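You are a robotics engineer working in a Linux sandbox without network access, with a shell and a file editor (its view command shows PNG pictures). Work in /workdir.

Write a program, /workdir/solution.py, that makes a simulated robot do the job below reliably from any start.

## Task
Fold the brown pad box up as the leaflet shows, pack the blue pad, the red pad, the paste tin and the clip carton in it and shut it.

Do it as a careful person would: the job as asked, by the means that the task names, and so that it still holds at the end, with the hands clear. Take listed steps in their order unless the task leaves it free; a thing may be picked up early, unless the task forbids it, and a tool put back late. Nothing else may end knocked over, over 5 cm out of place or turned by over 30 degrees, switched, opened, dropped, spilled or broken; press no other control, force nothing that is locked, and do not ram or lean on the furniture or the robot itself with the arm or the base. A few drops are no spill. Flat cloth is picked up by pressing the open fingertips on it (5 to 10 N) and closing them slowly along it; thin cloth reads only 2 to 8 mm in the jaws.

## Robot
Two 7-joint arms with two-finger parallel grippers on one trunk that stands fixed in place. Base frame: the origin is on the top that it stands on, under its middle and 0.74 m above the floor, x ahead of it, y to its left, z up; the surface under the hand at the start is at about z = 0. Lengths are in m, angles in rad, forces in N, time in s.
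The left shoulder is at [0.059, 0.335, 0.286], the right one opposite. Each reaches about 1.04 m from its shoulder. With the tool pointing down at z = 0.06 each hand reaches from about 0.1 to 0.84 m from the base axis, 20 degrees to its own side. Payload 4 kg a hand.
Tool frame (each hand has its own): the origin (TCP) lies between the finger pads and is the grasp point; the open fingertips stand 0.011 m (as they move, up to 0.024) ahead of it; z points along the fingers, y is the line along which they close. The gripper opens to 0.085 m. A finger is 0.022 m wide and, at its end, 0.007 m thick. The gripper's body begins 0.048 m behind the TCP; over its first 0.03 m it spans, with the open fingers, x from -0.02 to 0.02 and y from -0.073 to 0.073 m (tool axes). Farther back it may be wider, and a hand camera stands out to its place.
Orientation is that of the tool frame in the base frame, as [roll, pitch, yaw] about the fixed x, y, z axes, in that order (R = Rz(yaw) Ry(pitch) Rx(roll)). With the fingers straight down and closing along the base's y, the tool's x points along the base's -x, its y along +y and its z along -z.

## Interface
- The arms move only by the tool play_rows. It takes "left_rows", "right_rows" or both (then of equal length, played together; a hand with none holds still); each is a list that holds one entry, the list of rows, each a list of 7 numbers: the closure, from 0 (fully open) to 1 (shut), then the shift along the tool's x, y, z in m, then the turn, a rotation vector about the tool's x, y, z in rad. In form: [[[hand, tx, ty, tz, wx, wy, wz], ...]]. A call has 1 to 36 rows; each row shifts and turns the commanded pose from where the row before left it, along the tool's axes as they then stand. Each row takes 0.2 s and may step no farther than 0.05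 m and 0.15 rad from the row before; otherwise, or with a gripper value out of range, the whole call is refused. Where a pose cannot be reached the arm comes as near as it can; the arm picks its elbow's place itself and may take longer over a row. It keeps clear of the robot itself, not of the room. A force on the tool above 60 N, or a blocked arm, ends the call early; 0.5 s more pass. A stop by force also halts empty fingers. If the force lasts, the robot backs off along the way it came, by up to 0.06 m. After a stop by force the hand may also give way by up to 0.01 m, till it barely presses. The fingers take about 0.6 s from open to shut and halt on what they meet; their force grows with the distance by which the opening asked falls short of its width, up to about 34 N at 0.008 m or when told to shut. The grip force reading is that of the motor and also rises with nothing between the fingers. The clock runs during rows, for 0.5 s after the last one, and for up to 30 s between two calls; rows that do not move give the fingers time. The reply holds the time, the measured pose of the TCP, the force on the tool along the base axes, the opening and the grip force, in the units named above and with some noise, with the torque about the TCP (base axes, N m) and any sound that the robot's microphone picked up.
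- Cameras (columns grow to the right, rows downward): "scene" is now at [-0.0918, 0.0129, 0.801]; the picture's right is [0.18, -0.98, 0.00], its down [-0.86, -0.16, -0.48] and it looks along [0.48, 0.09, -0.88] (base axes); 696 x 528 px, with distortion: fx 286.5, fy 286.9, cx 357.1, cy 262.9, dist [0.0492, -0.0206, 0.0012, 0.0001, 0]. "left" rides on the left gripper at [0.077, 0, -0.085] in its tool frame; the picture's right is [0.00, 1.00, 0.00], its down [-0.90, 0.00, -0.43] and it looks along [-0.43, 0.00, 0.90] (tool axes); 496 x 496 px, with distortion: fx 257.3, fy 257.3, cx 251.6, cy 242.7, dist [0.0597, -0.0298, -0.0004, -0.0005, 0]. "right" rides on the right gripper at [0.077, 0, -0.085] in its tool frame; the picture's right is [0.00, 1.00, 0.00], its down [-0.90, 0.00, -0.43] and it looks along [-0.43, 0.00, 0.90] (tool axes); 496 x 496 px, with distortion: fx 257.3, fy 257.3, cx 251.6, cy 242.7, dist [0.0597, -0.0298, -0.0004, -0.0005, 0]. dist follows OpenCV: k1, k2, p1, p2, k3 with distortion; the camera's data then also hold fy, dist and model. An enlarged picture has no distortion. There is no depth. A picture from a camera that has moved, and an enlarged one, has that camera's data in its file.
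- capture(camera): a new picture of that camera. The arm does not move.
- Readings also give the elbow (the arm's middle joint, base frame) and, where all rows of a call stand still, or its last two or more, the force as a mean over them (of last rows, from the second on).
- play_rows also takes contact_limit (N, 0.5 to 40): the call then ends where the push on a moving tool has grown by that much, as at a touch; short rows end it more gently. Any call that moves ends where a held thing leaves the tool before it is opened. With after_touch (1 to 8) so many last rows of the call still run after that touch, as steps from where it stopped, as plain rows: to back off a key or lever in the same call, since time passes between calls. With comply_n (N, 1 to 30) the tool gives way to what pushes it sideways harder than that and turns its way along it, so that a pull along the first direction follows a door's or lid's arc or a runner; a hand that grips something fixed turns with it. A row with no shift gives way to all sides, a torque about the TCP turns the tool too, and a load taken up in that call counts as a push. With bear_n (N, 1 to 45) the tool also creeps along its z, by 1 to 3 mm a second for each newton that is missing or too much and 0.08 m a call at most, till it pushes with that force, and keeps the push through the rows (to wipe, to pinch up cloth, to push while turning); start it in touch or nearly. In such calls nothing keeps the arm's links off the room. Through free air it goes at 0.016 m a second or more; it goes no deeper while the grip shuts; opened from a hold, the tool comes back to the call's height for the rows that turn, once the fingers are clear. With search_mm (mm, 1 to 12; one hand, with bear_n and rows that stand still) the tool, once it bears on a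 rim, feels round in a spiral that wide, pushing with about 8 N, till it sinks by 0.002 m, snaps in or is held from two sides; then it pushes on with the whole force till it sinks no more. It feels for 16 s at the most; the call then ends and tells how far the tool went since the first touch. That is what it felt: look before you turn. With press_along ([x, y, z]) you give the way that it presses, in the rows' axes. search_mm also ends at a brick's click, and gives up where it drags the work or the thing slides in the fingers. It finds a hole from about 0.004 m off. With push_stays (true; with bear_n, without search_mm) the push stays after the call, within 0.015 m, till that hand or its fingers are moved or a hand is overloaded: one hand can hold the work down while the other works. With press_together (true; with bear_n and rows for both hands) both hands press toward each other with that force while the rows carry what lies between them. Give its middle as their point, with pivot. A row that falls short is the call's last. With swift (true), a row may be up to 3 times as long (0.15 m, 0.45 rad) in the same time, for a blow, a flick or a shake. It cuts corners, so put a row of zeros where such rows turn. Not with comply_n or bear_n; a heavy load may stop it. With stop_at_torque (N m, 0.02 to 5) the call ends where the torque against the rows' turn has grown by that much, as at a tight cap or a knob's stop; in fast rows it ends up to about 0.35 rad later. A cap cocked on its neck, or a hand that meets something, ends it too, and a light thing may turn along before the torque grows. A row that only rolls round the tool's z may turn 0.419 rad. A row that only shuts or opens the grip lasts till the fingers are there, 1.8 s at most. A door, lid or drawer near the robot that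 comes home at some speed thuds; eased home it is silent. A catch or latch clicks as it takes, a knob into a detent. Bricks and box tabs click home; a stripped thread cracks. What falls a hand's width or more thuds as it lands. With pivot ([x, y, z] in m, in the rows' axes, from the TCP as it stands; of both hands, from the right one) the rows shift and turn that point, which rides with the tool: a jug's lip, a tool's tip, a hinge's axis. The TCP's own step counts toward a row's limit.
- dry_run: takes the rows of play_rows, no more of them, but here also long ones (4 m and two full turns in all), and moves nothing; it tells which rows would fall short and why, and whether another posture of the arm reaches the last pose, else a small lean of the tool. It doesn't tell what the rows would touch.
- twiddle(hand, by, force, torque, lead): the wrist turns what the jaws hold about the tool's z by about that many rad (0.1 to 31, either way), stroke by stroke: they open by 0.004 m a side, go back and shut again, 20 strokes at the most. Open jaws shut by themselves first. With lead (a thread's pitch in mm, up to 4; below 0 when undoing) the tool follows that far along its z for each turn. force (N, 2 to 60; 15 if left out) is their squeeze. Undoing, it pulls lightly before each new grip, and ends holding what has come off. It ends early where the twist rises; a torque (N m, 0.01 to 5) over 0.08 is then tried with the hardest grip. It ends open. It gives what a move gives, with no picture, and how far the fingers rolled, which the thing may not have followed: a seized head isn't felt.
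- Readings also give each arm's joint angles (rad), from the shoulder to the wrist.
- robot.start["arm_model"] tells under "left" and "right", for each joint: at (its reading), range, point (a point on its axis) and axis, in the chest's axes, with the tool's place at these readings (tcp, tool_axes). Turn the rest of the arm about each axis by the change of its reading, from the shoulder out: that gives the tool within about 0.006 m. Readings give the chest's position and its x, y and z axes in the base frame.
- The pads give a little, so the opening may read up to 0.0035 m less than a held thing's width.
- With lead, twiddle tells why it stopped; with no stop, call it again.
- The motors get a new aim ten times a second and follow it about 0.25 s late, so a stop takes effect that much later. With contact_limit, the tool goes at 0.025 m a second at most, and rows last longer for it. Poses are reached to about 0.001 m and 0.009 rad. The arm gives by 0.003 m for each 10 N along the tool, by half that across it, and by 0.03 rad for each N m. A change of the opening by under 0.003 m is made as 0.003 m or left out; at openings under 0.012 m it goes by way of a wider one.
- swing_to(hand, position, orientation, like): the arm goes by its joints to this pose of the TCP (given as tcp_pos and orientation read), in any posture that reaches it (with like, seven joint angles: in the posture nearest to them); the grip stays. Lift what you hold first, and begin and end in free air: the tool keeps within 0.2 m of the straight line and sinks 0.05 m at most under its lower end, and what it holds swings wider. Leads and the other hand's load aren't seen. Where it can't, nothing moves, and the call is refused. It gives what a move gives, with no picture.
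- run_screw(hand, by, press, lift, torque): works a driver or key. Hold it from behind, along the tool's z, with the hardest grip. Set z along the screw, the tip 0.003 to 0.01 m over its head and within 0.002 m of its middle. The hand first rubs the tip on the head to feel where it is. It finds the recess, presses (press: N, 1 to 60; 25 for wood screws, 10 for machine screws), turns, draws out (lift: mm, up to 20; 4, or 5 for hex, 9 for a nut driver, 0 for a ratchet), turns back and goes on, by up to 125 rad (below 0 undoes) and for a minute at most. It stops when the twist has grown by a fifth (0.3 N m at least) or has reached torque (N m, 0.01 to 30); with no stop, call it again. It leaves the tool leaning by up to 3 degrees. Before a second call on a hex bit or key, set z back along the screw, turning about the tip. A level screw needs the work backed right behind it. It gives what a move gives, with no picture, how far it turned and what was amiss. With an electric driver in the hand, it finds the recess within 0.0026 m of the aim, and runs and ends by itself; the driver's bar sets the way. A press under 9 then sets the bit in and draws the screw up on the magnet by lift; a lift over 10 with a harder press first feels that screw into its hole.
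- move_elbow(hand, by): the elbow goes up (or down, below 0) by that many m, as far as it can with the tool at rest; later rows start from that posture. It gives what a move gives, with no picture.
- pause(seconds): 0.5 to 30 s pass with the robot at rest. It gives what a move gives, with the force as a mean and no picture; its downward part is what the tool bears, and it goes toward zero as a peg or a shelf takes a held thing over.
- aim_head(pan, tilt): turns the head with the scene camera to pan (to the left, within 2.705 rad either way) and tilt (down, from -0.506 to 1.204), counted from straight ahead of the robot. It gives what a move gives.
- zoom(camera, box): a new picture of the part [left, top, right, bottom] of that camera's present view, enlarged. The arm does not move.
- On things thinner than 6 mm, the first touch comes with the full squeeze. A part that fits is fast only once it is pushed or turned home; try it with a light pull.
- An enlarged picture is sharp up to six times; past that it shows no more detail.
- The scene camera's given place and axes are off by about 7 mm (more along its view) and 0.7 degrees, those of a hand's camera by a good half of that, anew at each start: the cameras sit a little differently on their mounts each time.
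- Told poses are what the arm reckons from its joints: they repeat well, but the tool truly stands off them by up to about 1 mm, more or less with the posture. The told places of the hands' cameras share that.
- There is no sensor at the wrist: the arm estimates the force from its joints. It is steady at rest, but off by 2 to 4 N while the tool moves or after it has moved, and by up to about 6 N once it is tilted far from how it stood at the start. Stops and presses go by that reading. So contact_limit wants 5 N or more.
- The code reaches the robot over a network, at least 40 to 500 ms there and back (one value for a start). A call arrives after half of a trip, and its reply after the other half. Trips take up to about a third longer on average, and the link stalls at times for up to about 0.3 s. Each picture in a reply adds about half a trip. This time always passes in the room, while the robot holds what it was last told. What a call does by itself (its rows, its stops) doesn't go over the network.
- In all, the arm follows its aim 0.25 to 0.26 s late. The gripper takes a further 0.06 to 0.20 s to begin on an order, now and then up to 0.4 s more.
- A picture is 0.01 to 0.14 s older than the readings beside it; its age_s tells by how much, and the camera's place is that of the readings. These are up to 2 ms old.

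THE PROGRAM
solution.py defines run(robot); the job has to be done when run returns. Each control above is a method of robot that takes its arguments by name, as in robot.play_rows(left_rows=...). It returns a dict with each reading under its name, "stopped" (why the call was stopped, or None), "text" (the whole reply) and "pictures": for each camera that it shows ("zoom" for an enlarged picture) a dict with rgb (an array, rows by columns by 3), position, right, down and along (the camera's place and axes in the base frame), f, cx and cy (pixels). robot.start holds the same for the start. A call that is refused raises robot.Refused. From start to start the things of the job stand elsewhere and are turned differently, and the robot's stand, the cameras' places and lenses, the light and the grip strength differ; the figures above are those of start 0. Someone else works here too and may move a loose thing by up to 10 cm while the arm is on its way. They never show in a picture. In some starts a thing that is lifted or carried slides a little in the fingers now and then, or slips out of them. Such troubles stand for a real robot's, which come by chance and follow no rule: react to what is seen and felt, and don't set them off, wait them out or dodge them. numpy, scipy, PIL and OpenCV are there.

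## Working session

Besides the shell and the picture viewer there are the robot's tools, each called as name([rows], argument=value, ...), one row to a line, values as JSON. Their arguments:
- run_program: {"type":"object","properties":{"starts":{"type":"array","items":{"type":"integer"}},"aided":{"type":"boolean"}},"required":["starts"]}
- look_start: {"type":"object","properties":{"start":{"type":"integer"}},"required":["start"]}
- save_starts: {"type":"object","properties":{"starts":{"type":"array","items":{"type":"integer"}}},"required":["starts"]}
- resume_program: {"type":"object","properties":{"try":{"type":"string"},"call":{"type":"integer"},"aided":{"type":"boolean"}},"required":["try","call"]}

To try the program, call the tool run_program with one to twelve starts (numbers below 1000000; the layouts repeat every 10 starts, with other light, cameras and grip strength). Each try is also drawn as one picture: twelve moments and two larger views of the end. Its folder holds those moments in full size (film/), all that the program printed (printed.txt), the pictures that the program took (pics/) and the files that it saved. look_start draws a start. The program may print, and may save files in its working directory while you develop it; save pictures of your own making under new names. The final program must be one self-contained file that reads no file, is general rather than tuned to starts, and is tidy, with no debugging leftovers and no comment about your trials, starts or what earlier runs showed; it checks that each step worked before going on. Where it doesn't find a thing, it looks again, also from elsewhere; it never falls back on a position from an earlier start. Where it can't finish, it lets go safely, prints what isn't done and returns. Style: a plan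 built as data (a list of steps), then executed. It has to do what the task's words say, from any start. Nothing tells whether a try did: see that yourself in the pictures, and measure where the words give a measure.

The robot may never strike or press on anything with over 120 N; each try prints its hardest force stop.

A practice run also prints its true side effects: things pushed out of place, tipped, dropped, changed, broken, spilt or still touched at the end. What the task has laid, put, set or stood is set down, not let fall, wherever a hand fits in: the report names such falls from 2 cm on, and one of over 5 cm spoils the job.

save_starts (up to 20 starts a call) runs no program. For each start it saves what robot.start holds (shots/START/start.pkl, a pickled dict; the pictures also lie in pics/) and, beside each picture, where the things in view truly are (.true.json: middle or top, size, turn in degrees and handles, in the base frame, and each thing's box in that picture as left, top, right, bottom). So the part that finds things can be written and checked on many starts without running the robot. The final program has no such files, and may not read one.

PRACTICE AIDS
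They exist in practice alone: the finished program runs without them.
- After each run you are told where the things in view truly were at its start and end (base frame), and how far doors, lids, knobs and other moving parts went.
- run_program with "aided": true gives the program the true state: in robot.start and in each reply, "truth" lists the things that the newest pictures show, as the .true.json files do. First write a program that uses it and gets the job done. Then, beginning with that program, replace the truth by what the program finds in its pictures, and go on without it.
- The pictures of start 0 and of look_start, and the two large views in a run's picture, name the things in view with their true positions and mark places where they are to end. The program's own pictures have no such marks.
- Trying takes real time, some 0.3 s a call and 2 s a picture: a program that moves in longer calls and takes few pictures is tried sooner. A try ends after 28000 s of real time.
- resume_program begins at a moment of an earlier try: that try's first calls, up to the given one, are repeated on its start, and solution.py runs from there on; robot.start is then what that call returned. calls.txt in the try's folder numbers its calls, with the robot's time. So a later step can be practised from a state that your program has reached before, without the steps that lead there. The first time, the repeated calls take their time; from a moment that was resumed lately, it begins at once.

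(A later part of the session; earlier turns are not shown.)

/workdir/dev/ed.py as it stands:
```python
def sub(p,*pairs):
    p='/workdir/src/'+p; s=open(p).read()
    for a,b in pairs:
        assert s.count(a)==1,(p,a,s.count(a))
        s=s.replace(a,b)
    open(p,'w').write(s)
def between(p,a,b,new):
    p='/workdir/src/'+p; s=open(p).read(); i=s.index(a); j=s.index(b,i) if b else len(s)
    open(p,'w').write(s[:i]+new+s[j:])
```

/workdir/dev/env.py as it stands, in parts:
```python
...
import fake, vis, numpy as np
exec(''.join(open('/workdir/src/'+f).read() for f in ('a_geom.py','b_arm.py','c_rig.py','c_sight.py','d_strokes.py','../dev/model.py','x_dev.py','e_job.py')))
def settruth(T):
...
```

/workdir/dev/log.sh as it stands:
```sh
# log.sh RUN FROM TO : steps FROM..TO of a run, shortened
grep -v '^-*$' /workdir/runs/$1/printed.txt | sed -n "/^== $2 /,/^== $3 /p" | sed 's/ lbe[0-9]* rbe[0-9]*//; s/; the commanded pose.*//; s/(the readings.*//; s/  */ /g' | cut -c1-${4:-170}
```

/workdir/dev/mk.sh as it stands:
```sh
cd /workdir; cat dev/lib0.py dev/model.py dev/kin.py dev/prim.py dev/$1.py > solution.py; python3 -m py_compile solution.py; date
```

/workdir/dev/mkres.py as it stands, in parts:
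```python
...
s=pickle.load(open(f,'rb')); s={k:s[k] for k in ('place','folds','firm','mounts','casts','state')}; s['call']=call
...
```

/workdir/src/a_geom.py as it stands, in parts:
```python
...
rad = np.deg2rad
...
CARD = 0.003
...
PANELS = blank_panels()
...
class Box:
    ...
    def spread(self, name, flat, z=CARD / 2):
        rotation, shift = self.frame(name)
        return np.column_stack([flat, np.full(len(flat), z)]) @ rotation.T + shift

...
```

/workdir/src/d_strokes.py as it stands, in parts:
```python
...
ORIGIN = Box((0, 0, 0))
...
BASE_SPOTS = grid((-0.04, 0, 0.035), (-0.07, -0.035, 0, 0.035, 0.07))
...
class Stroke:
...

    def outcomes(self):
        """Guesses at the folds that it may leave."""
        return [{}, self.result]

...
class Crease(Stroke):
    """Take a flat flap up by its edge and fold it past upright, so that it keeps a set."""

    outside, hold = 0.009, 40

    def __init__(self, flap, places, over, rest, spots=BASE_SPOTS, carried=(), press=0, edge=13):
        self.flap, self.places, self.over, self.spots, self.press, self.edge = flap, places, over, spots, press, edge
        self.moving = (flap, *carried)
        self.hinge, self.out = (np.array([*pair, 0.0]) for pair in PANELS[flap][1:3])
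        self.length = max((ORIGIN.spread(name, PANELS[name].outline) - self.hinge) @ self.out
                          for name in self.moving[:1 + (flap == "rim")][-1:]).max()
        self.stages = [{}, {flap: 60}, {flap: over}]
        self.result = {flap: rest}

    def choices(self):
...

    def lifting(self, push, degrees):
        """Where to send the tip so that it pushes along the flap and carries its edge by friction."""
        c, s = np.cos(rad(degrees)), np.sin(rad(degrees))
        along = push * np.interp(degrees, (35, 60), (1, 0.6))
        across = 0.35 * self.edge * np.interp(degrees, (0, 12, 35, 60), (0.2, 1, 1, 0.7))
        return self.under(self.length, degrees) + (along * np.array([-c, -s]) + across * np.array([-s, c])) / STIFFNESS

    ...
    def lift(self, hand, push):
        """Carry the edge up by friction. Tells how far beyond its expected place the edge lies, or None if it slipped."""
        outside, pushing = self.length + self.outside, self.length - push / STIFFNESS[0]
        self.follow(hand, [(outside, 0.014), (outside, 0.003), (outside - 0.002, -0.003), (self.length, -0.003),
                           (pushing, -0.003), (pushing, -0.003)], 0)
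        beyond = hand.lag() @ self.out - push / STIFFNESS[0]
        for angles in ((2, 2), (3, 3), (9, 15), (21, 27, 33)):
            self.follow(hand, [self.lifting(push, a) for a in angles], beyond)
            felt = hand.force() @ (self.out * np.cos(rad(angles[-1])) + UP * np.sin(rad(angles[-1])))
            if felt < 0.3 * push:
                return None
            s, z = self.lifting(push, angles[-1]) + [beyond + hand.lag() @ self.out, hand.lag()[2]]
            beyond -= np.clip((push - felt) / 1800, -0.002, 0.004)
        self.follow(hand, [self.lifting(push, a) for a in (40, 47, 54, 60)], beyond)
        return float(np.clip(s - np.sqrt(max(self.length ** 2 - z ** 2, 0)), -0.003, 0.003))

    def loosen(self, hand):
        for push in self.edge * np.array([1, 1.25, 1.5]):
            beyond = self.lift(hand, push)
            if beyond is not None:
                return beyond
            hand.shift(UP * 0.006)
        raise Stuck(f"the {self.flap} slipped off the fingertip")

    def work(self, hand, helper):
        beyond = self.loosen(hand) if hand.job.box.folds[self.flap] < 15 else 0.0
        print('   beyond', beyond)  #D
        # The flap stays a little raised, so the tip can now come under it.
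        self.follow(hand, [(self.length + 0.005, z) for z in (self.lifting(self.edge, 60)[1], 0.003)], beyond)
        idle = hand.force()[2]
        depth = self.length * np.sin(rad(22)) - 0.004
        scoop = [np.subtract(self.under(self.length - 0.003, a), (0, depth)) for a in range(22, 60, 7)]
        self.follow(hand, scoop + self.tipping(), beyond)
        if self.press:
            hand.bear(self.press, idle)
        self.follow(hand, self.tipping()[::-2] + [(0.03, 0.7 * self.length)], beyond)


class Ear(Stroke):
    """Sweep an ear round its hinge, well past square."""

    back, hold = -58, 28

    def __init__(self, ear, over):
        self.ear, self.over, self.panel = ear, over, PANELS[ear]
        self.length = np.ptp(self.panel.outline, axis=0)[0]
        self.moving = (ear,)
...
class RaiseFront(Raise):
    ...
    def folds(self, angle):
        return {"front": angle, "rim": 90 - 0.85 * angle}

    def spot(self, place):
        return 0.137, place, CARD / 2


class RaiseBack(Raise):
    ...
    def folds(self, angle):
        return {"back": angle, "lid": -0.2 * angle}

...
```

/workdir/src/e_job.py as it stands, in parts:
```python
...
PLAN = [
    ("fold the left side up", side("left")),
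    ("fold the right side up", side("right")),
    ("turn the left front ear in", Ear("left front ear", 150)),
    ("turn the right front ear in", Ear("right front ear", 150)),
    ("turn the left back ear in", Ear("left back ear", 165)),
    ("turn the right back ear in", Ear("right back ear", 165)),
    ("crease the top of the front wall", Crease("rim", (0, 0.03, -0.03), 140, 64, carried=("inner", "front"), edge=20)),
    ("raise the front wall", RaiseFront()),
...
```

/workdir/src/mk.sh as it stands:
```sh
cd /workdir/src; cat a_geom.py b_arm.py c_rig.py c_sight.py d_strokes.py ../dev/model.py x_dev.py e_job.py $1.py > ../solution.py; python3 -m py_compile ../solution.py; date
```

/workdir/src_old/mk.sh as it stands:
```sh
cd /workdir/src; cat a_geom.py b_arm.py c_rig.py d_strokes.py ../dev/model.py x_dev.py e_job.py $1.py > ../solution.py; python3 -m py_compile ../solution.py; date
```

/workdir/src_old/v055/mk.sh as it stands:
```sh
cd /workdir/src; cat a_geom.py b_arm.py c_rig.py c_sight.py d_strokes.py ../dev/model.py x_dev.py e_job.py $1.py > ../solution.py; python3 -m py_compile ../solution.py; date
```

```bash
cd /workdir; sed -n 1,193p src/a_geom.py
```

```text
"""Fold a die-cut mailer box, pack it and shut it with two arms."""
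import itertools
import re
from collections import namedtuple

import cv2
import numpy as np
from scipy import fft, ndimage
from scipy.optimize import least_squares
from scipy.spatial import ConvexHull
from scipy.spatial.transform import Rotation

# ---------------------------------------------------------------- geometry

AHEAD, LEFT, UP = np.eye(3)
HANDS = ("left", "right")
OTHER = {"left": "right", "right": "left"}
rad = np.deg2rad
norm = np.linalg.norm


class Failed(Exception):
    """A step could not be done."""


class Stuck(Failed):
    """One try at a step went wrong."""


def unit(v):
    v = np.asarray(v, float)
    return v / np.maximum(norm(v, axis=-1, keepdims=True), 1e-12)


def turn(axis, angle):
    return Rotation.from_rotvec(unit(axis) * angle).as_matrix()


def about(axis, angles):
    """Rotations about one axis by many angles."""
    k = np.cross(np.eye(3), axis)
    angles = angles[..., None, None]
    return np.eye(3) + np.sin(angles) * k + (1 - np.cos(angles)) * (k @ k)


def wrap(angle):
    return (angle + np.pi) % (2 * np.pi) - np.pi


def tool_axes(z, x):
    """Orientation with the fingers along z and the camera's side toward x."""
    z = unit(z)
    x = unit(x - z * (x @ z))
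    return np.column_stack([x, np.cross(z, x), z])


def leaning(toward, degrees, camera):
    """Fingers down, the wrist tipped toward a level direction."""
    upright = tool_axes(-UP, camera)
    return turn(np.cross(UP, toward), rad(degrees)) @ upright


def level(angle):
    return np.array([np.cos(angle), np.sin(angle), 0.0])


def to_segment(points, a, b):
    along = np.clip((points - a) @ (b - a) / ((b - a) @ (b - a)), 0, 1)
    return norm(points - a - along[..., None] * (b - a), axis=-1)


def gap(centres, radii, others, other_radii):
    """Smallest gap between each set of spheres (..., n, 3) and some other spheres (m, 3)."""
    if not len(others) or not len(centres):
        return np.full(centres.shape[:-2], 1.0)
    a, b = centres.reshape(-1, 3).astype(np.float32), others.astype(np.float32)
    square = (a * a).sum(1)[:, None] + (b * b).sum(1) - 2 * a @ b.T
    nearest = (np.sqrt(np.maximum(square, 0)) - np.float32(other_radii)).min(1)
    return (nearest.reshape(centres.shape[:-1]) - radii).min(-1)


def outside_by(hull, points):
    """How far points lie outside a level convex outline; below zero inside it."""
    return (points[..., :2] @ hull.equations[:, :2].T + hull.equations[:, 2]).max(-1)


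def fill(outline, step):
    """Points along a convex outline and on a grid inside it."""
    outline = np.asarray(outline, float)
    points = [np.linspace(a, b, int(norm(b - a) / step) + 1, endpoint=False)
              for a, b in zip(outline, np.roll(outline, -1, 0))]
    low, high = outline.min(0), outline.max(0)
    axes = [np.linspace(a, b, int((b - a) / step) + 2)[1:-1] for a, b in zip(low, high)]
    points.append(np.array(list(itertools.product(*axes))).reshape(-1, 2))
    return np.vstack(points)


# ---------------------------------------------------------------- the box
# Flat coordinates of the blank: v toward the front wall, u to the left, from the middle of the base.

CARD = 0.003
Panel = namedtuple("Panel", "parent hinge out outline")


def strip(v0, u0, v1, u1):
    return [(v0, -u0), (v1, -u1), (v1, u1), (v0, u0)]


def blank_panels():
    panels = {
        "base": Panel(None, (0, 0), (1, 0), strip(-0.064, 0.119, 0.064, 0.119)),
        "front": Panel("base", (0.064, 0), (1, 0), strip(0.064, 0.12, 0.1075, 0.12)),
        "rim": Panel("front", (0.1075, 0), (1, 0), strip(0.1075, 0.116, 0.1137, 0.116)),
        "inner": Panel("rim", (0.1137, 0), (1, 0), strip(0.1137, 0.116, 0.1545, 0.113)),
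        "back": Panel("base", (-0.064, 0), (-1, 0), strip(-0.064, 0.119, -0.107, 0.119)),
        "lid": Panel("back", (-0.107, 0), (-1, 0), strip(-0.107, 0.1145, -0.2245, 0.1145)),
        "tuck": Panel("lid", (-0.2245, 0), (-1, 0), strip(-0.2245, 0.109, -0.259, 0.098)),
    }
    for name, s in (("left", 1), ("right", -1)):
        def mirrored(*corners):
            return [(v, s * u) for v, u in corners]
        side = name + " side"
        panels[side] = Panel("base", (0, s * 0.119), (0, s), mirrored(
            (-0.061, 0.119), (0.061, 0.119), (0.061, 0.161), (-0.061, 0.161)))
        panels[name + " front ear"] = Panel(side, (0.061, s * 0.119), (1, 0), mirrored(
            (0.061, 0.122), (0.116, 0.122), (0.116, 0.15), (0.096, 0.1595), (0.061, 0.1595)))
        panels[name + " back ear"] = Panel(side, (-0.061, s * 0.119), (-1, 0), mirrored(
            (-0.061, 0.122), (-0.1105, 0.122), (-0.1105, 0.15), (-0.09, 0.1595), (-0.061, 0.1595)))
        panels[name + " wing"] = Panel("lid", (-0.1775, s * 0.1145), (0, s), mirrored(
            (-0.112, 0.1145), (-0.217, 0.1145), (-0.2035, 0.149), (-0.151, 0.149), (-0.135, 0.141), (-0.121, 0.1285)))
    return panels


PANELS = blank_panels()
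PANEL_POINTS = {name: fill(panel.outline, 0.02) for name, panel in PANELS.items()}


def apart(a, b):
    """How far two places of the box differ, as the way that its corners would have to go."""
    return norm(a[..., :2] - b[..., :2], axis=-1) + 0.2 * np.abs(wrap(a[..., 2] - b[..., 2]))


def scattered(points, places):
    """Points of the box, for many places of it."""
    return points @ np.swapaxes(about(UP, places[..., 2]), -1, -2) + places[..., None, :] * [1, 1, 0]


class Box:
    """Where the box lies (x, y, heading of its front) and how far each crease is folded, in degrees."""

    def __init__(self, place, folds=None):
        self.place = np.array(place, float)
        self.folds = dict(dict.fromkeys(PANELS, 0.0), **(folds or {}))

    def moved(self, place):
        return Box(place, self.folds)

    def folded(self, folds):
        return Box(self.place, dict(self.folds, **folds))

    def frame(self, name="base"):
        """Rotation and shift that take a panel's flat coordinates to the robot's base frame."""
        panel = PANELS[name]
        if panel.parent is None:
            return turn(UP, self.place[2]), np.array([self.place[0], self.place[1], 0.0])
        rotation, shift = self.frame(panel.parent)
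        hinge = np.array([*panel.hinge, CARD / 2])
        fold = turn(np.cross([*panel.out, 0], UP), rad(self.folds[name]))
        return rotation @ fold, shift + rotation @ (hinge - fold @ hinge)

    def at(self, v, u, z=0.0, name="base"):
        rotation, shift = self.frame(name)
        return rotation @ np.array([v, u, z]) + shift

    def way(self, v, u, z=0.0, name="base"):
        return self.frame(name)[0] @ np.array([v, u, z], float)

    def local(self, point):
        rotation, shift = self.frame()
        return (point - shift) @ rotation

    def spread(self, name, flat, z=CARD / 2):
        rotation, shift = self.frame(name)
        return np.column_stack([flat, np.full(len(flat), z)]) @ rotation.T + shift

    def points(self, without=()):
        return np.vstack([self.spread(name, flat) for name, flat in PANEL_POINTS.items() if name not in without])

    def standing(self, without=()):
        points = self.points(without)
        return points[points[:, 2] > 0.008]
```

```bash
cd /workdir/dev; cat mkres.py; cat > /tmp/e.py <<'E'
from ed import *
sub('d_strokes.py',
 ('''    outside, hold = 0.009, 40

    def __init__(self, flap, places, over, rest, spots=BASE_SPOTS, carried=(), press=0, edge=13):''',
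  '''    outside, hold = 0.009, 40
    easing = (35, 60)  # the angles between which the push along the flap is eased

    def __init__(self, flap, places, over, rest, spots=BASE_SPOTS, carried=(), press=0, edge=13):'''),
 ('''        self.length = max((ORIGIN.spread(name, PANELS[name].outline) - self.hinge) @ self.out
                          for name in self.moving[:1 + (flap == "rim")][-1:]).max()
''','''        self.length = max(((ORIGIN.spread(name, PANELS[name].outline) - self.hinge) @ self.out).max() for name in self.moving)
'''),
 ('''    def lifting(self, push, degrees):''','''    def thrust(self, push, degrees):
        return push * np.interp(degrees, self.easing, (1, 0.6))

    def lifting(self, push, degrees):'''),
 ('along = push * np.interp(degrees, (35, 60), (1, 0.6))','along = self.thrust(push, degrees)'),
 ('''            if felt < 0.3 * push:
''','''            wanted = self.thrust(push, angles[-1])
            if felt < 0.3 * wanted:
'''),
 ('np.clip((push - felt) / 1800','np.clip((wanted - felt) / 1800'),
 ('''class Ear(Stroke):''','''class TopCrease(Crease):
    """The top of the front wall has two creases. Either may give, but under a light push it is the one next to the wall."""

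    easing = (15, 24)

    def __init__(self):
        super().__init__("rim", (0, 0.03, -0.03), 140, 64, carried=("inner", "front"), edge=20)

    def outcomes(self):
        return super().outcomes() + [{"rim": 10, "inner": 44}]

    def done(self, folds):
        return folds["rim"] + folds["inner"] > 45


class Ear(Stroke):'''),
 ('''        return 0.137, place, CARD / 2
''','''        return 0.131, place, CARD / 2

    def done(self, folds):
        return folds["front"] > 30 and folds["rim"] + folds["inner"] > 30
'''),
 ('if hand.job.box.folds[self.flap] < 15 else 0.0','if self.lies_flat(hand.job.box) else 0.0'),
 ('''    def loosen(self, hand):''','''    def lies_flat(self, box):
        return box.spread(self.edge_panel, PANELS[self.edge_panel].outline)[:, 2].max() < CARD / 2 + self.length * np.sin(rad(15))

    def loosen(self, hand):'''),
)
sub('e_job.py',('Crease("rim", (0, 0.03, -0.03), 140, 64, carried=("inner", "front"), edge=20)','TopCrease()'))
sub('d_strokes.py',('''        return box.spread(self.edge_panel, PANELS[self.edge_panel].outline)[:, 2].max() < CARD / 2 + self.length * np.sin(rad(15))
''','''        return box.folds[self.flap] < 15
'''),
('''    def outcomes(self):
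        return super().outcomes() + [{"rim": 10''','''    def lies_flat(self, box):
        return box.folds["rim"] + box.folds["inner"] < 15

    def outcomes(self):
        return super().outcomes() + [{"rim": 10'''))
E
PYTHONPATH=$PYTHONPATH:. python3 /tmp/e.py; OMP_NUM_THREADS=1 python3 -c "
from env import *
print([(s.flap,round(s.length,4)) for _,s in PLAN if isinstance(s,Crease)])"; ls ../runs/065_start100/snap_02[5-9]*; grep -n "refused" ../runs/065_start100/printed.txt | wc -l; sed -n '252,290p' ../runs/065_start100/calls.txt | cut -c1-70
```

```text
"""mkres.py RUN CALL 'code' : solution.py that goes on from a call of a run"""
import sys,glob,pickle,zlib,base64,os
run,call,code=sys.argv[1],int(sys.argv[2]),sys.argv[3]
f=[g for g in sorted(glob.glob(f'/workdir/runs/{run}/snap_*look.pkl')) if int(g.split('snap_')[1][:4])<=call+int(os.environ.get('AHEAD',0))][-1]
s=pickle.load(open(f,'rb')); s={k:s[k] for k in ('place','folds','firm','mounts','casts','state')}; s['call']=call
open('/workdir/src/mr.py','w').write('def run_(robot):\n    job = resumed(robot, %r); rig = job.rig\n'%base64.b64encode(zlib.compress(pickle.dumps(s))).decode()+''.join('    '+l+'\n' for l in code.split('\n')))
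print(f); os.system('sh /workdir/src/mk.sh mr')
[('left side', np.float64(0.042)), ('right side', np.float64(0.042)), ('rim', np.float64(0.047)), ('left wing', np.float64(0.0345)), ('right wing', np.float64(0.0345)), ('tuck', np.float64(0.0345))]
../runs/065_start100/snap_0250_look.pkl
../runs/065_start100/snap_0255_look.pkl
../runs/065_start100/snap_0263_look.pkl
../runs/065_start100/snap_0270_look.pkl
../runs/065_start100/snap_0277_look.pkl
../runs/065_start100/snap_0291_look.pkl
../runs/065_start100/snap_0298_look.pkl
6
252 393.2 s play_rows
253 394.4 s play_rows
254 395.6 s play_rows
255 395.6 s capture
256 395.8 s capture
257 395.9 s zoom
258 405.8 s swing_to
259 408.5 s swing_to
260 409.2 s play_rows
261 409.3 s dry_run
262 409.4 s capture
263 409.5 s capture
264 409.7 s zoom
265 411.4 s play_rows
266 412.6 s play_rows
267 413.6 s play_rows
268 414.5 s play_rows
269 415.3 s play_rows
270 415.4 s zoom
271 415.6 s capture
272 418.0 s play_rows
273 419.0 s play_rows
274 419.9 s play_rows
275 420.9 s play_rows
276 422.1 s play_rows
277 423.5 s play_rows
278 424.6 s play_rows
279 428.2 s play_rows
280 430.0 s play_rows
281 431.1 s play_rows
282 432.5 s play_rows
283 432.6 s capture
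284 432.7 s capture
285 432.9 s zoom
286 440.0 s swing_to
287 445.3 s swing_to
288 446.0 s play_rows
289 446.1 s dry_run
290 446.2 s capture
```

```bash
cd /workdir/dev; python3 mkres.py 065_start100 291 'job.glance([{"rim":10,"inner":44}], ("rim","inner","front")); go_on(job,7,8)'
```

```text
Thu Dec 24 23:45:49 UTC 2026
/workdir/runs/065_start100/snap_0291_look.pkl
```

resume_program(try="065_start100", call=285, aided=true)

```text
start 100: the program ran to its end; ended at 778 s after 305 calls; force stops 0; side effects: pad box front is still touched; pad box inner is still touched; picture: runs/066_start100/film.png
truly, at the start (base frame, m): brown pad box middle [0.308, -0.007, 0.002], turned 77.0 degrees; blue pad middle [0.428, 0.268, 0.021], turned 95.0 degrees; brown pad box inside top [0.307, -0.006, 0.003], turned 77.0 degrees; red pad middle [0.351, 0.264, 0.021], turned 90.0 degrees; paste tin middle [0.272, 0.261, 0.023], turned 101.0 degrees; clip carton middle [0.197, 0.257, 0.023], turned 97.0 degrees; brown pad box front wall middle [0.392, -0.026, 0.002], turned to -0.0 degrees (shut 90.0, open 0.0); brown pad box wall top middle [0.416, -0.032, 0.002], turned to -0.0 degrees (shut 90.0, open 0.0); brown pad box right front ear middle [0.426, 0.11, 0.002], turned to -0.0 degrees (shut 90.0, open 0.0); brown pad box right side middle [0.341, 0.13, 0.002], turned to 0.0 degrees (shut 90.0, open 0.0); brown pad box inner wall middle [0.44, -0.038, 0.002], turned to -0.0 degrees (shut 90.0, open 0.0); brown pad box back wall middle [0.225, 0.013, 0.002], turned to -0.0 degrees (shut 90.0, open 0.0); brown pad box right back ear middle [0.258, 0.15, 0.002], turned to 0.0 degrees (shut 90.0, open 0.0); brown pad box left front ear middle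 [0.362, -0.164, 0.002], turned to -0.0 degrees (shut 90.0, open 0.0); brown pad box left side middle [0.276, -0.143, 0.002], turned to 0.0 degrees (shut 90.0, open 0.0); pad kit board middle [0.312, 0.262, 0.006], turned 93.0 degrees
truly, at the end (base frame, m): brown pad box middle [0.683, -0.173, 0.181], turned 14.0 degrees; blue pad middle [0.428, 0.268, 0.021], turned 95.0 degrees; brown pad box inside top [0.682, -0.171, 0.181], turned 14.0 degrees; red pad middle [0.351, 0.264, 0.021], turned 90.0 degrees; paste tin middle [0.272, 0.261, 0.023], turned 101.0 degrees; clip carton middle [0.197, 0.257, 0.023], turned 97.0 degrees; brown pad box inner wall middle [0.645, -0.211, 0.244], turned to 102.8 degrees (shut 90.0, open 0.0); brown pad box wall top middle [0.644, -0.231, 0.251], turned to 21.5 degrees (shut 90.0, open 0.0); brown pad box front wall middle [0.659, -0.229, 0.231], turned to 51.1 degrees (shut 90.0, open 0.0); brown pad box left front ear middle [0.587, -0.231, 0.172], turned to 87.3 degrees (shut 90.0, open 0.0); brown pad box left side middle [0.577, -0.184, 0.124], turned to 90.2 degrees (shut 90.0, open 0.0); brown pad box left back ear middle [0.608, -0.126, 0.104], turned to 80.9 degrees (shut 90.0, open 0.0); brown pad box back wall middle [0.696, -0.099, 0.139], turned to 12.2 degrees (shut 90.0, open 0.0); brown pad box right side middle [0.764, -0.139, 0.264], turned to 90.2 degrees (shut 90.0, open 0.0); brown pad box right back ear middle [0.757, -0.09, 0.216], turned to 80.8 degrees (shut 90.0, open 0.0); brown pad box lid middle [0.701, -0.025, 0.109], turned to 0.2 degrees (shut 90.0, open 0.0)
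truly, parts that move: brown pad box front wall turns from 90 (shut) to 0 (open) degrees: -0 at the start, -0.1 to 93.4 on the way, 51.1 at the end; brown pad box wall top turns from 90 (shut) to 0 (open) degrees: -0 at the start, -1 to 58.5 on the way, 21.5 at the end; brown pad box right front ear turns from 90 (shut) to 0 (open) degrees: -0 at the start, -66.5 to 156.8 on the way, 87.4 at the end; brown pad box right side turns from 90 (shut) to 0 (open) degrees: 0 at the start, 0 to 158.1 on the way, 90.2 at the end; brown pad box inner wall turns from 90 (shut) to 0 (open) degrees: -0 at the start, -0 to 130.5 on the way, 102.8 at the end; brown pad box back wall turns from 90 (shut) to 0 (open) degrees: -0 at the start, -0.1 to 35.4 on the way, 12.2 at the end; brown pad box right back ear turns from 90 (shut) to 0 (open) degrees: 0 at the start, -66.5 to 160.5 on the way, 80.8 at the end; brown pad box left front ear turns from 90 (shut) to 0 (open) degrees: -0 at the start, -61.4 to 147 on the way, 87.3 at the end
81 rbe81 | lag [ 0  0 -1] F [-1 -3 -2] w39 | 0.681 -0.171 -76 #543 680s
   SEE 0.45 err [-513.2 -304.1  -11.3] moved 0.005 #548
   SEE 0.47 err [-514.7 -303.4  -11.4] moved 0.005 #553
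   SEE 0.47 err [-514.7 -303.5  -11.4] moved 0.004 | [98] -14 | [82] 0 #558
   SEE 0.48 err [-512.5 -306.5  -10.9] moved 0.017 | [100] -7 | [81] 9 #577
   SEE 0.45 err [-511.2 -308.7  -12.3] moved 0.024 | [100] -21 | [101] -20 #596
Traceback (most recent call last):
  File "solution.py", line 2155, in go_on
    job.look(); MUTE.clear(); show(job.rig, 'left', 'END')
    ~~~~~~~~^^
  File "solution.py", line 2244, in look
    raise Failed("the box is not to be seen")
<run_path>.Failed: the box is not to be seen
------------------------------------------------------------------------------------------------------------------------------------------------------------------------------------------------------------------------------------------------------------------------------------------------------------------------------------------------------------------------------------------------------------------------------------------------------------------------------------------------------------------------------------------------------------------------------------------------------------------------------------------------------------------------------------------------------------------------------------------------------------------------------------------------------------------------------------------------------------------------------------------------------------------------------------------------------------------------------------------------------------------------------------------------------------------------------------------------------------------------------------------------------------------------------------------------------------------------------------------------------------------------------------------------------------------------------------------------------------------------------------------------------------------------------------------------------------------------------------------------------------------------------------------------------------------------------------------------------------------------------------------------------------------------------------------------------------------------------------------------------------------------------------------------------------------------------------------------------------------------
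```

```bash
cd /workdir; sh dev/log.sh 066_start100 7 19 150 | sed 's/lS.* |  *lag/lag/' | head -130
```

```text
== 7 raise the front wall #295
 costs ['1.6', '1.7', '1.7']
 right z[ 0. 0. -1.] x[0. 1. 0.] -0.03 c0.1 left z[ 0.33 -0.33 -0.88] x[-0.6 0.6 -0.5] (-0.02, 0.025) c0.6
 sett1333 R5 I48 lag [0 0 0] F [-2 1 2] w0 | 0.391 -0.204 -44 #303 439s
 work1564 R5 I48 lag [0 0 0] F [-1 -2 0] w56 | 0.392 -0.205 -44 #310 444s
 work1565 F2 R10 I80 lag [6 0 2] F [ 8 -3 0] w3 | 0.392 -0.205 -44 #311 446s
 work1566 F93 R5 I10 lag [4 0 6] F [ 8 -5 8] w3 | 0.392 -0.205 -44 #312 449s
 work1567 F60 R6 I35 lag [3 0 5] F [ 4 -4 7] w3 | 0.392 -0.205 -44 #313 451s
 SEE 0.74 err [-1.7 0.3 -0.2] moved 0.001 | [38, 8, 42] 413 | [41, 3, 44] 398 #319
 REST F45 R6 I37 lag [0 0 0] F [-1 0 -1] w41 | 0.392 -0.205 -44 #319 455s
== 8 roll it over the ears till its tabs sit in the slots #319
 costs ['0.6', '0.6', '0.6']
 right z[ 0. 0. -1.] x[0. 1. 0.] 0 c0.1 left z[ 0.18 -0.18 -0.97] x[-0.7 0.7 -0.3] (-0.045, 0.03) c0.2
 sett1333 F45 R6 I37 lag [0 0 0] F [-1 2 0] w0 | 0.392 -0.205 -44 #328 474s
 work1648 F45 R6 I37 lag [0 0 0] F [-4 -1 -1] w85 | 0.392 -0.206 -44 #335 479s
 work1650 F59 R6 I37 lag [0 0 0] F [ 0 -2 -2] w85 | 0.393 -0.207 -44 #336 481s
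 work1650 F90 R6 I37 lag [ 3 0 -1] F [ 2 -2 -5] w85 | 0.393 -0.207 -45 #337 483s
 work1650 F83 R2 I54 B1 lag [5 0 1] F [ 4 -4 0] w48 | 0.393 -0.207 -45 #338 484s
 work1650 F79 I78 B1 lag [7 0 2] F [ 8 -1 4] w44 | 0.393 -0.207 -45 #339 486s
 work1650 F81 R2 I88 B1 lag [5 0 8] F [ 5 -7 15] w42 | 0.393 -0.207 -45 #340 488s
 work1650 F86 R4 I90 B1 lag [ 1 0 15] F [ -3 -10 35] w42 | 0.393 -0.207 -45 #341 490s
 work1650 F89 R4 I99 B1 lag [-1 2 16] F [-5 -7 35] w42 | 0.393 -0.207 -45 #342 492s
 work1651 F89 R6 I111 B1 lag [-5 1 5] F [-10 -1 10] w39 | 0.394 -0.208 -44 #343 493s
 work1656 F89 R6 I113 B1 lag [-7 1 3] F [-13 0 7] w38 | 0.396 -0.210 -44 #344 494s
 work1656 F89 R7 I115 lag [-9 3 1] F [-18 4 4] w37 | 0.398 -0.214 -43 #345 496s
 work1656 F89 R8 I118 lag [-12 4 0] F [-21 7 0] w36 | 0.400 -0.218 -43 #346 497s
 work1656 F89 R8 I120 lag [-13 4 -2] F [-21 8 -1] w35 | 0.403 -0.223 -43 #347 499s
 work1656 F89 R8 I122 lag [-13 3 -3] F [-20 8 -2] w34 | 0.405 -0.228 -43 #348 500s
 work1656 F89 R8 I123 lag [-14 4 -3] F [-22 7 -1] w34 | 0.408 -0.233 -43 #349 502s
 work1659 F89 R7 I124 B2 lag [ 9 -4 0] F [ 12 -10 -1] w34 | 0.402 -0.223 -44 #350 504s
 SEE 0.74 err [-1.2 0.9 0.3] moved 0.019 | [39, 7, 39] 336 | [73, 10, 38] 364 | [31, 5, 99] 352 #356
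 REST F49 R7 I72 lag [0 0 0] F [-2 -1 -2] w85 | 0.401 -0.221 -44 #356 508s
 AGAIN
slide [ 0.401 -0.219 5.521] -> [ 0.375 -0.2 5.498] [('right', (-0.03, 0.119, 0.03))] 0.1
 perf1853 F49 R7 I72 lag [0 0 0] F [-2 -1 0] w30 | 0.401 -0.221 -44 #365 527s
 perf1855 F49 R7 I72 lag [-1 0 0] F [-1 -1 -2] w3 | 0.375 -0.202 -45 #367 530s
 costs ['1.2', '1.2', '1.2']
 right z[ 0. 0. -1.] x[-0. -1. 0.] -0.03 c0.4 left z[-0. -0.26 -0.97] x[ 0. 1. -0.3] (-0.045, 0.03) c0.4
 SEE 0.69 err [-1. 1.9 0.1] moved 0.001 #380
 sett1333 F49 R7 I72 lag [0 0 0] F [0 2 0] w0 | 0.375 -0.202 -45 #381 551s
 work1648 F49 R7 I72 lag [0 0 0] F [-3 0 -2] w85 | 0.376 -0.203 -45 #388 557s
 work1650 F58 R7 I72 lag [1 0 0] F [-2 -1 -2] w85 | 0.376 -0.204 -45 #389 559s
 work1650 F90 R7 I72 lag [ 2 0 -1] F [ 2 0 -5] w85 | 0.376 -0.204 -45 #390 561s
 work1650 F91 R7 I72 lag [ 2 -1 0] F [ 0 0 -3] w44 | 0.376 -0.204 -45 #391 562s
 work1650 F91 R8 I85 lag [2 0 1] F [2 1 1] w39 | 0.377 -0.204 -45 #392 564s
 work1650 F91 R12 I108 lag [3 0 2] F [ 3 -2 4] w34 | 0.377 -0.204 -45 #393 566s
 work1650 F87 R11 I110 lag [1 0 0] F [-1 -3 3] w39 | 0.377 -0.204 -45 #394 568s
 work1650 F90 R13 I127 lag [3 0 2] F [ 2 -4 6] w30 | 0.377 -0.204 -45 #395 571s
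 work1651 F90 R16 I129 lag [-1 0 -1] F [-5 -1 -1] w28 | 0.377 -0.204 -45 #396 572s
 work1656 F90 R17 I129 lag [-3 0 -2] F [-8 0 -2] w27 | 0.378 -0.206 -45 #397 574s
 work1656 F90 R18 I130 lag [-5 2 -2] F [-13 6 -2] w26 | 0.380 -0.210 -45 #398 575s
 work1656 F90 R20 I130 lag [-8 4 -2] F [-17 10 -2] w26 | 0.381 -0.214 -45 #399 576s
 work1656 F90 R23 I130 lag [-10 6 -2] F [-19 12 -1] w24 | 0.382 -0.218 -44 #400 578s
 work1656 F91 R39 I128 lag [-9 5 -2] F [-16 11 -2] w17 | 0.382 -0.222 -45 #401 580s
 work1656 F91 R56 I123 lag [-10 6 -2] F [-18 11 -2] w10 | 0.381 -0.223 -45 #402 582s
 work1659 F91 R58 I121 lag [ 9 -4 -1] F [ 13 -10 -1] w9 | 0.379 -0.211 -46 #403 584s
 SEE 0.48 err [7.8 1.6 0.3] moved 0.041 | [92, 81, 98] 2 | [92, 8, 40] -12 | [102, 81, 98] -20 #409
 refused swing_to it found no way there; nothing moved
 room [0.161 0.2 ] [ 0.634 0.363 0.565 2.011 2.014 -0.218 1.096] [0.532 0.294 0.393 1.89 1.339 0.296 1.096]
 refused swing_to it found no way there; nothing moved
 room [0.161 0.202] [ 0.634 0.363 0.565 2.011 2.014 -0.218 1.096] [0.462 0.257 0.282 1.831 1.007 0.561 1.096]
 refused swing_to it found no way there; nothing moved
 room [0.161 0.202] [ 0.634 0.363 0.565 2.011 2.014 -0.218 1.096] [0.462 0.257 0.282 1.831 1.007 0.561 1.096]
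 refused swing_to it found no way there; nothing moved
 room [0.161 0.202] [ 0.634 0.363 0.565 2.011 2.014 -0.218 1.096] [0.462 0.257 0.282 1.831 1.007 0.561 1.846]
 refused swing_to it found no way there; nothing moved
 room [0.161 0.202] [ 0.634 0.363 0.565 2.011 2.014 -0.218 1.096] [0.462 0.257 0.282 1.831 1.007 0.561 1.846]
 refused swing_to it found no way there; nothing moved
 room [0.161 0.202] [ 0.634 0.363 0.565 2.011 2.014 -0.218 1.096] [0.462 0.257 0.282 1.831 1.007 0.561 1.846]
 refused swing_to it found no way there; nothing moved
 room [0.161 0.167] [ 0.634 0.363 0.565 2.011 2.014 -0.218 1.096] [0.317 0.032 0.282 2.131 1.007 0.486 1.096]
 refused swing_to it found no way there; nothing moved
 room [0.161 0.167] [ 0.634 0.363 0.565 2.011 2.014 -0.218 1.096] [0.317 0.032 0.282 2.131 1.007 0.486 1.096]
 refused swing_to it found no way there; nothing moved
 room [0.161 0.167] [ 0.634 0.363 0.565 2.011 2.014 -0.218 1.096] [0.317 0.032 0.282 2.131 1.007 0.486 1.096]
 refused swing_to it found no way there; nothing moved
 room [0.161 0.2 ] [ 0.634 0.363 0.565 2.011 2.014 -0.218 1.096] [0.317 0.257 0.282 1.831 1.007 0.561 0.346]
 refused swing_to it found no way there; nothing moved
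 room [0.161 0.2 ] [ 0.634 0.363 0.565 2.011 2.014 -0.218 1.096] [0.317 0.257 0.282 1.831 1.007 0.561 0.346]
 refused swing_to it found no way there; nothing moved
 room [0.161 0.2 ] [ 0.634 0.363 0.565 2.011 2.014 -0.218 1.096] [0.317 0.257 0.282 1.831 1.007 0.561 0.346]
 refused swing_to it found no way there; nothing moved
 room [0.161 0.167] [ 0.634 0.363 0.565 2.011 2.014 -0.218 1.096] [0.172 0.032 0.282 2.131 1.007 0.486 1.096]
 refused swing_to it found no way there; nothing moved
 room [0.161 0.167] [ 0.634 0.363 0.565 2.011 2.014 -0.218 1.096] [0.172 0.032 0.282 2.131 1.007 0.486 1.096]
 refused swing_to it found no way there; nothing moved
 room [0.161 0.167] [ 0.634 0.363 0.565 2.011 2.014 -0.218 1.096] [0.172 0.032 0.282 2.131 1.007 0.486 1.096]
 SEE 0.19 err [ 10.7 -332.3 73.3] moved 0.217 | [24, -4, 12] -295 #429
 refused swing_to it found no way there; nothing moved
 room [0.161 0.202] [ 0.634 0.363 0.565 2.011 2.014 -0.218 1.096] [0.462 0.257 0.282 1.831 1.007 0.561 1.096]
 refused swing_to it found no way there; nothing moved
 room [0.161 0.202] [ 0.634 0.363 0.565 2.011 2.014 -0.218 1.096] [0.462 0.257 0.282 1.831 1.007 0.561 1.096]
 refused swing_to it found no way there; nothing moved
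 room [0.161 0.202] [ 0.634 0.363 0.565 2.011 2.014 -0.218 1.096] [0.462 0.257 0.282 1.831 1.007 0.561 1.096]
 refused swing_to it found no way there; nothing moved
 room [0.161 0.202] [ 0.634 0.363 0.565 2.011 2.014 -0.218 1.096] [0.462 0.257 0.282 1.831 1.007 0.561 1.846]
 refused swing_to it found no way there; nothing moved
 room [0.161 0.202] [ 0.634 0.363 0.565 2.011 2.014 -0.218 1.096] [0.462 0.257 0.282 1.831 1.007 0.561 1.846]
 refused swing_to it found no way there; nothing moved
 room [0.161 0.202] [ 0.634 0.363 0.565 2.011 2.014 -0.218 1.096] [0.462 0.257 0.282 1.831 1.007 0.561 1.846]
 refused swing_to it found no way there; nothing moved
 room [0.161 0.199] [ 0.634 0.363 0.565 2.011 2.014 -0.218 1.096] [0.172 0.257 0.282 1.831 1.007 0.561 1.096]
 refused swing_to it found no way there; nothing moved
 room [0.161 0.199] [ 0.634 0.363 0.565 2.011 2.014 -0.218 1.096] [0.172 0.257 0.282 1.831 1.007 0.561 1.096]
 refused swing_to it found no way there; nothing moved
 room [0.161 0.199] [ 0.634 0.363 0.565 2.011 2.014 -0.218 1.096] [0.172 0.257 0.282 1.831 1.007 0.561 1.096]
 refused swing_to it found no way there; nothing moved
 room [0.161 0.2 ] [ 0.634 0.363 0.565 2.011 2.014 -0.218 1.096] [0.317 0.257 0.282 1.831 1.007 0.561 1.846]
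 refused swing_to it found no way there; nothing moved
 room [0.161 0.2 ] [ 0.634 0.363 0.565 2.011 2.014 -0.218 1.096] [0.317 0.257 0.282 1.831 1.007 0.561 1.846]
 refused swing_to it found no way there; nothing moved
 room [0.161 0.2 ] [ 0.634 0.363 0.565 2.011 2.014 -0.218 1.096] [0.317 0.257 0.282 1.831 1.007 0.561 1.846]
 refused swing_to it found no way there; nothing moved
 room [0.161 0.188] [ 0.634 0.363 0.565 2.011 2.014 -0.218 1.096] [0.027 0.257 0.282 1.831 1.007 0.561 1.096]
 refused swing_to it found no way there; nothing moved
 room [0.161 0.188] [ 0.634 0.363 0.565 2.011 2.014 -0.218 1.096] [0.027 0.257 0.282 1.831 1.007 0.561 1.096]
 refused swing_to it found no way there; nothing moved
 room [0.161 0.188] [ 0.634 0.363 0.565 2.011 2.014 -0.218 1.096] [0.027 0.257 0.282 1.831 1.007 0.561 1.096]
 refused swing_to it found no way there; nothing moved
 room [0.161 0.202] [ 0.634 0.363 0.565 2.011 2.014 -0.218 1.096] [0.462 0.257 0.282 1.831 1.007 0.561 1.096]
 refused swing_to it found no way there; nothing moved
 room [0.161 0.202] [ 0.634 0.363 0.565 2.011 2.014 -0.218 1.096] [0.462 0.257 0.282 1.831 1.007 0.561 1.096]
 refused swing_to it found no way there; nothing moved
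 room [0.161 0.202] [ 0.634 0.363 0.565 2.011 2.014 -0.218 1.096] [0.462 0.257 0.282 1.831 1.007 0.561 1.096]
 refused swing_to it found no way there; nothing moved
 room [0.161 0.202] [ 0.634 0.363 0.565 2.011 2.014 -0.218 1.096] [0.462 0.257 0.282 1.831 1.007 0.561 1.846]
 refused swing_to it found no way there; nothing moved
 room [0.161 0.202] [ 0.634 0.363 0.565 2.011 2.014 -0.218 1.096] [0.462 0.257 0.282 1.831 1.007 0.561 1.846]
 refused swing_to it found no way there; nothing moved
 room [0.161 0.202] [ 0.634 0.363 0.565 2.011 2.014 -0.218 1.096] [0.462 0.257 0.282 1.831 1.007 0.561 1.846]
```

```bash
cd /workdir/dev; cat > /tmp/e.py <<'E'
from ed import *
sub('d_strokes.py',
 ('easing = (35, 60)  # the angles between which the push along the flap is eased','easing = (35, 60), (1, 0.6)  # the share of the push along the flap that is kept at these angles'),
 ('np.interp(degrees, self.easing, (1, 0.6))','np.interp(degrees, *self.easing)'),
 ('easing = (15, 24)','easing = (12, 22), (1, 0.55)'))
E
PYTHONPATH=$PYTHONPATH:. python3 /tmp/e.py; AHEAD=7 python3 mkres.py 065_start100 263 'go_on(job,6,8)'; grep -n "heard" ../runs/06[25]*/printed.txt | sed 's/.*runs.//; s/printed.txt//' | tr '\n' ' ' | sed 's/  */ /g'
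```

```text
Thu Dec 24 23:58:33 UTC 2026
/workdir/runs/065_start100/snap_0270_look.pkl
062_start34/:163: >> heard: click, click 062_start44/:159: >> heard: click, click 062_start46/:163: >> heard: click, click 062_start48/:174: >> heard: click, click 062_start52/:150: >> heard: click, click 065_start107/:201: >> heard: click, click 065_start115/:299: >> heard: click, click 065_start116/:155: >> heard: click, click 065_start124/:166: >> heard: click, click 065_start49/:158: >> heard: click, click 
```

resume_program(try="065_start100", call=257, aided=true)

```text
start 100: the program ran to its end; ended at 515 s after 90 calls; force stops 0; side effects: none; picture: runs/067_start100/film.png
truly, at the start (base frame, m): brown pad box middle [0.308, -0.007, 0.002], turned 77.0 degrees; blue pad middle [0.428, 0.268, 0.021], turned 95.0 degrees; brown pad box inside top [0.307, -0.006, 0.003], turned 77.0 degrees; red pad middle [0.351, 0.264, 0.021], turned 90.0 degrees; paste tin middle [0.272, 0.261, 0.023], turned 101.0 degrees; clip carton middle [0.197, 0.257, 0.023], turned 97.0 degrees; brown pad box front wall middle [0.392, -0.026, 0.002], turned to -0.0 degrees (shut 90.0, open 0.0); brown pad box wall top middle [0.416, -0.032, 0.002], turned to -0.0 degrees (shut 90.0, open 0.0); brown pad box right front ear middle [0.426, 0.11, 0.002], turned to -0.0 degrees (shut 90.0, open 0.0); brown pad box right side middle [0.341, 0.13, 0.002], turned to 0.0 degrees (shut 90.0, open 0.0); brown pad box inner wall middle [0.44, -0.038, 0.002], turned to -0.0 degrees (shut 90.0, open 0.0); brown pad box back wall middle [0.225, 0.013, 0.002], turned to -0.0 degrees (shut 90.0, open 0.0); brown pad box right back ear middle [0.258, 0.15, 0.002], turned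 to 0.0 degrees (shut 90.0, open 0.0); brown pad box left front ear middle [0.362, -0.164, 0.002], turned to -0.0 degrees (shut 90.0, open 0.0); brown pad box left side middle [0.276, -0.143, 0.002], turned to 0.0 degrees (shut 90.0, open 0.0); pad kit board middle [0.312, 0.262, 0.006], turned 93.0 degrees
truly, at the end (base frame, m): brown pad box middle [0.392, -0.206, 0.002], turned 45.0 degrees; blue pad middle [0.428, 0.268, 0.021], turned 95.0 degrees; brown pad box inside top [0.39, -0.205, 0.003], turned 45.0 degrees; red pad middle [0.351, 0.264, 0.021], turned 90.0 degrees; paste tin middle [0.272, 0.261, 0.023], turned 101.0 degrees; clip carton middle [0.197, 0.257, 0.023], turned 97.0 degrees; brown pad box wall top middle [0.435, -0.249, 0.045], turned to 80.6 degrees (shut 90.0, open 0.0); brown pad box inner wall middle [0.432, -0.246, 0.025], turned to 98.3 degrees (shut 90.0, open 0.0); brown pad box front wall middle [0.437, -0.251, 0.023], turned to 89.4 degrees (shut 90.0, open 0.0); brown pad box right front ear middle [0.5, -0.183, 0.024], turned to 89.5 degrees (shut 90.0, open 0.0); brown pad box left front ear middle [0.37, -0.314, 0.024], turned to 89.5 degrees (shut 90.0, open 0.0); brown pad box right side middle [0.475, -0.121, 0.023], turned to 88.6 degrees (shut 90.0, open 0.0); brown pad box left side middle [0.308, -0.291, 0.023], turned to 88.7 degrees (shut 90.0, open 0.0); brown pad box right back ear middle [0.413, -0.093, 0.024], turned to 81.2 degrees (shut 90.0, open 0.0); brown pad box left back ear middle [0.279, -0.228, 0.023], turned to 81.5 degrees (shut 90.0, open 0.0); brown pad box right lid wing middle [0.363, 0.006, 0.002], turned to 0.2 degrees (shut 90.0, open 0.0)
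truly, parts that move: brown pad box front wall turns from 90 (shut) to 0 (open) degrees: -0 at the start, -0.1 to 93.7 on the way, 89.4 at the end; brown pad box wall top turns from 90 (shut) to 0 (open) degrees: -0 at the start, -0.1 to 122.4 on the way, 80.6 at the end; brown pad box right front ear turns from 90 (shut) to 0 (open) degrees: -0 at the start, -66.5 to 156.8 on the way, 89.5 at the end; brown pad box right side turns from 90 (shut) to 0 (open) degrees: 0 at the start, 0 to 158.1 on the way, 88.6 at the end; brown pad box inner wall turns from 90 (shut) to 0 (open) degrees: -0 at the start, -6.5 to 108.4 on the way, 98.3 at the end; brown pad box back wall turns from 90 (shut) to 0 (open) degrees: -0 at the start, -0 to 1.2 on the way, 0.1 at the end; brown pad box right back ear turns from 90 (shut) to 0 (open) degrees: 0 at the start, -66.5 to 160.5 on the way, 81.2 at the end; brown pad box left front ear turns from 90 (shut) to 0 (open) degrees: -0 at the start, -61.4 to 147 on the way, 89.5 at the end
 work1651 F90 R85 I77 lS89 rS89 lfe90 rfe90 lbe81 rbe82 | lag [2 0 0] F [ 6 -1 -2] w22 | 0.392 -0.207 -45 #340 498s
  work1656 F90 R72 I108 lS88 rS89 lfe90 rfe90 lbe81 rbe82 | lag [3 0 0] F [ 7 -2 -1] w9 | 0.392 -0.207 -45 #341 500s
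  work1659 F90 R72 I108 lS88 rS89 lfe90 rfe90 lbe81 rbe82 | lag [3 0 0] F [ 7  0 -1] w9 | 0.392 -0.207 -45 #342 501s
    >> heard: click, click
   SEE 0.74 err [-1.3  1.1  0.2] moved 0.002 | [90, 78, 94] 329 | [90, 79, 90] 337 #348
  REST    F89 R81 I98 lS89 rS89 lfe90 rfe90 lbe81 rbe82 | lag [ 0  0 -1] F [-1 -1 -2] w35 | 0.392 -0.206 -45 #348 505s
  END     F89 R81 I98 lS89 rS89 lfe90 rfe90 lbe81 rbe82 | lag [0 0 0] F [-1  2  0] w0 | 0.392 -0.206 -45 #353 514s
------------------------------------------------------------------------------------------------------------------------------------------------------------------------------------------------------------------------------------------------------------------------------------------------------------------------------------------------------------------------------------------------------------------------------------------------------------------------------------------------------------------------------------------------------------------------------------------------------------------------------------------------------------------------------------------------------------------------------------------------------------------------------------------------------------------------------------------------------------------------------------------------------------------------------------------------------------------------------------------------------------------------------------------------------------------------------------------------------------------------------------------------------------------------------------------------------------------------------------------------------------------------------------------------------------------------------------------------------------------------------------------------------------------------------------------------------------------------------------------------------------------------------------------------------------------------------------------------------------------------------------------------------------------------------------------------------------------------------------------------------------------------------------------------------------------------------------------------------------------------
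```

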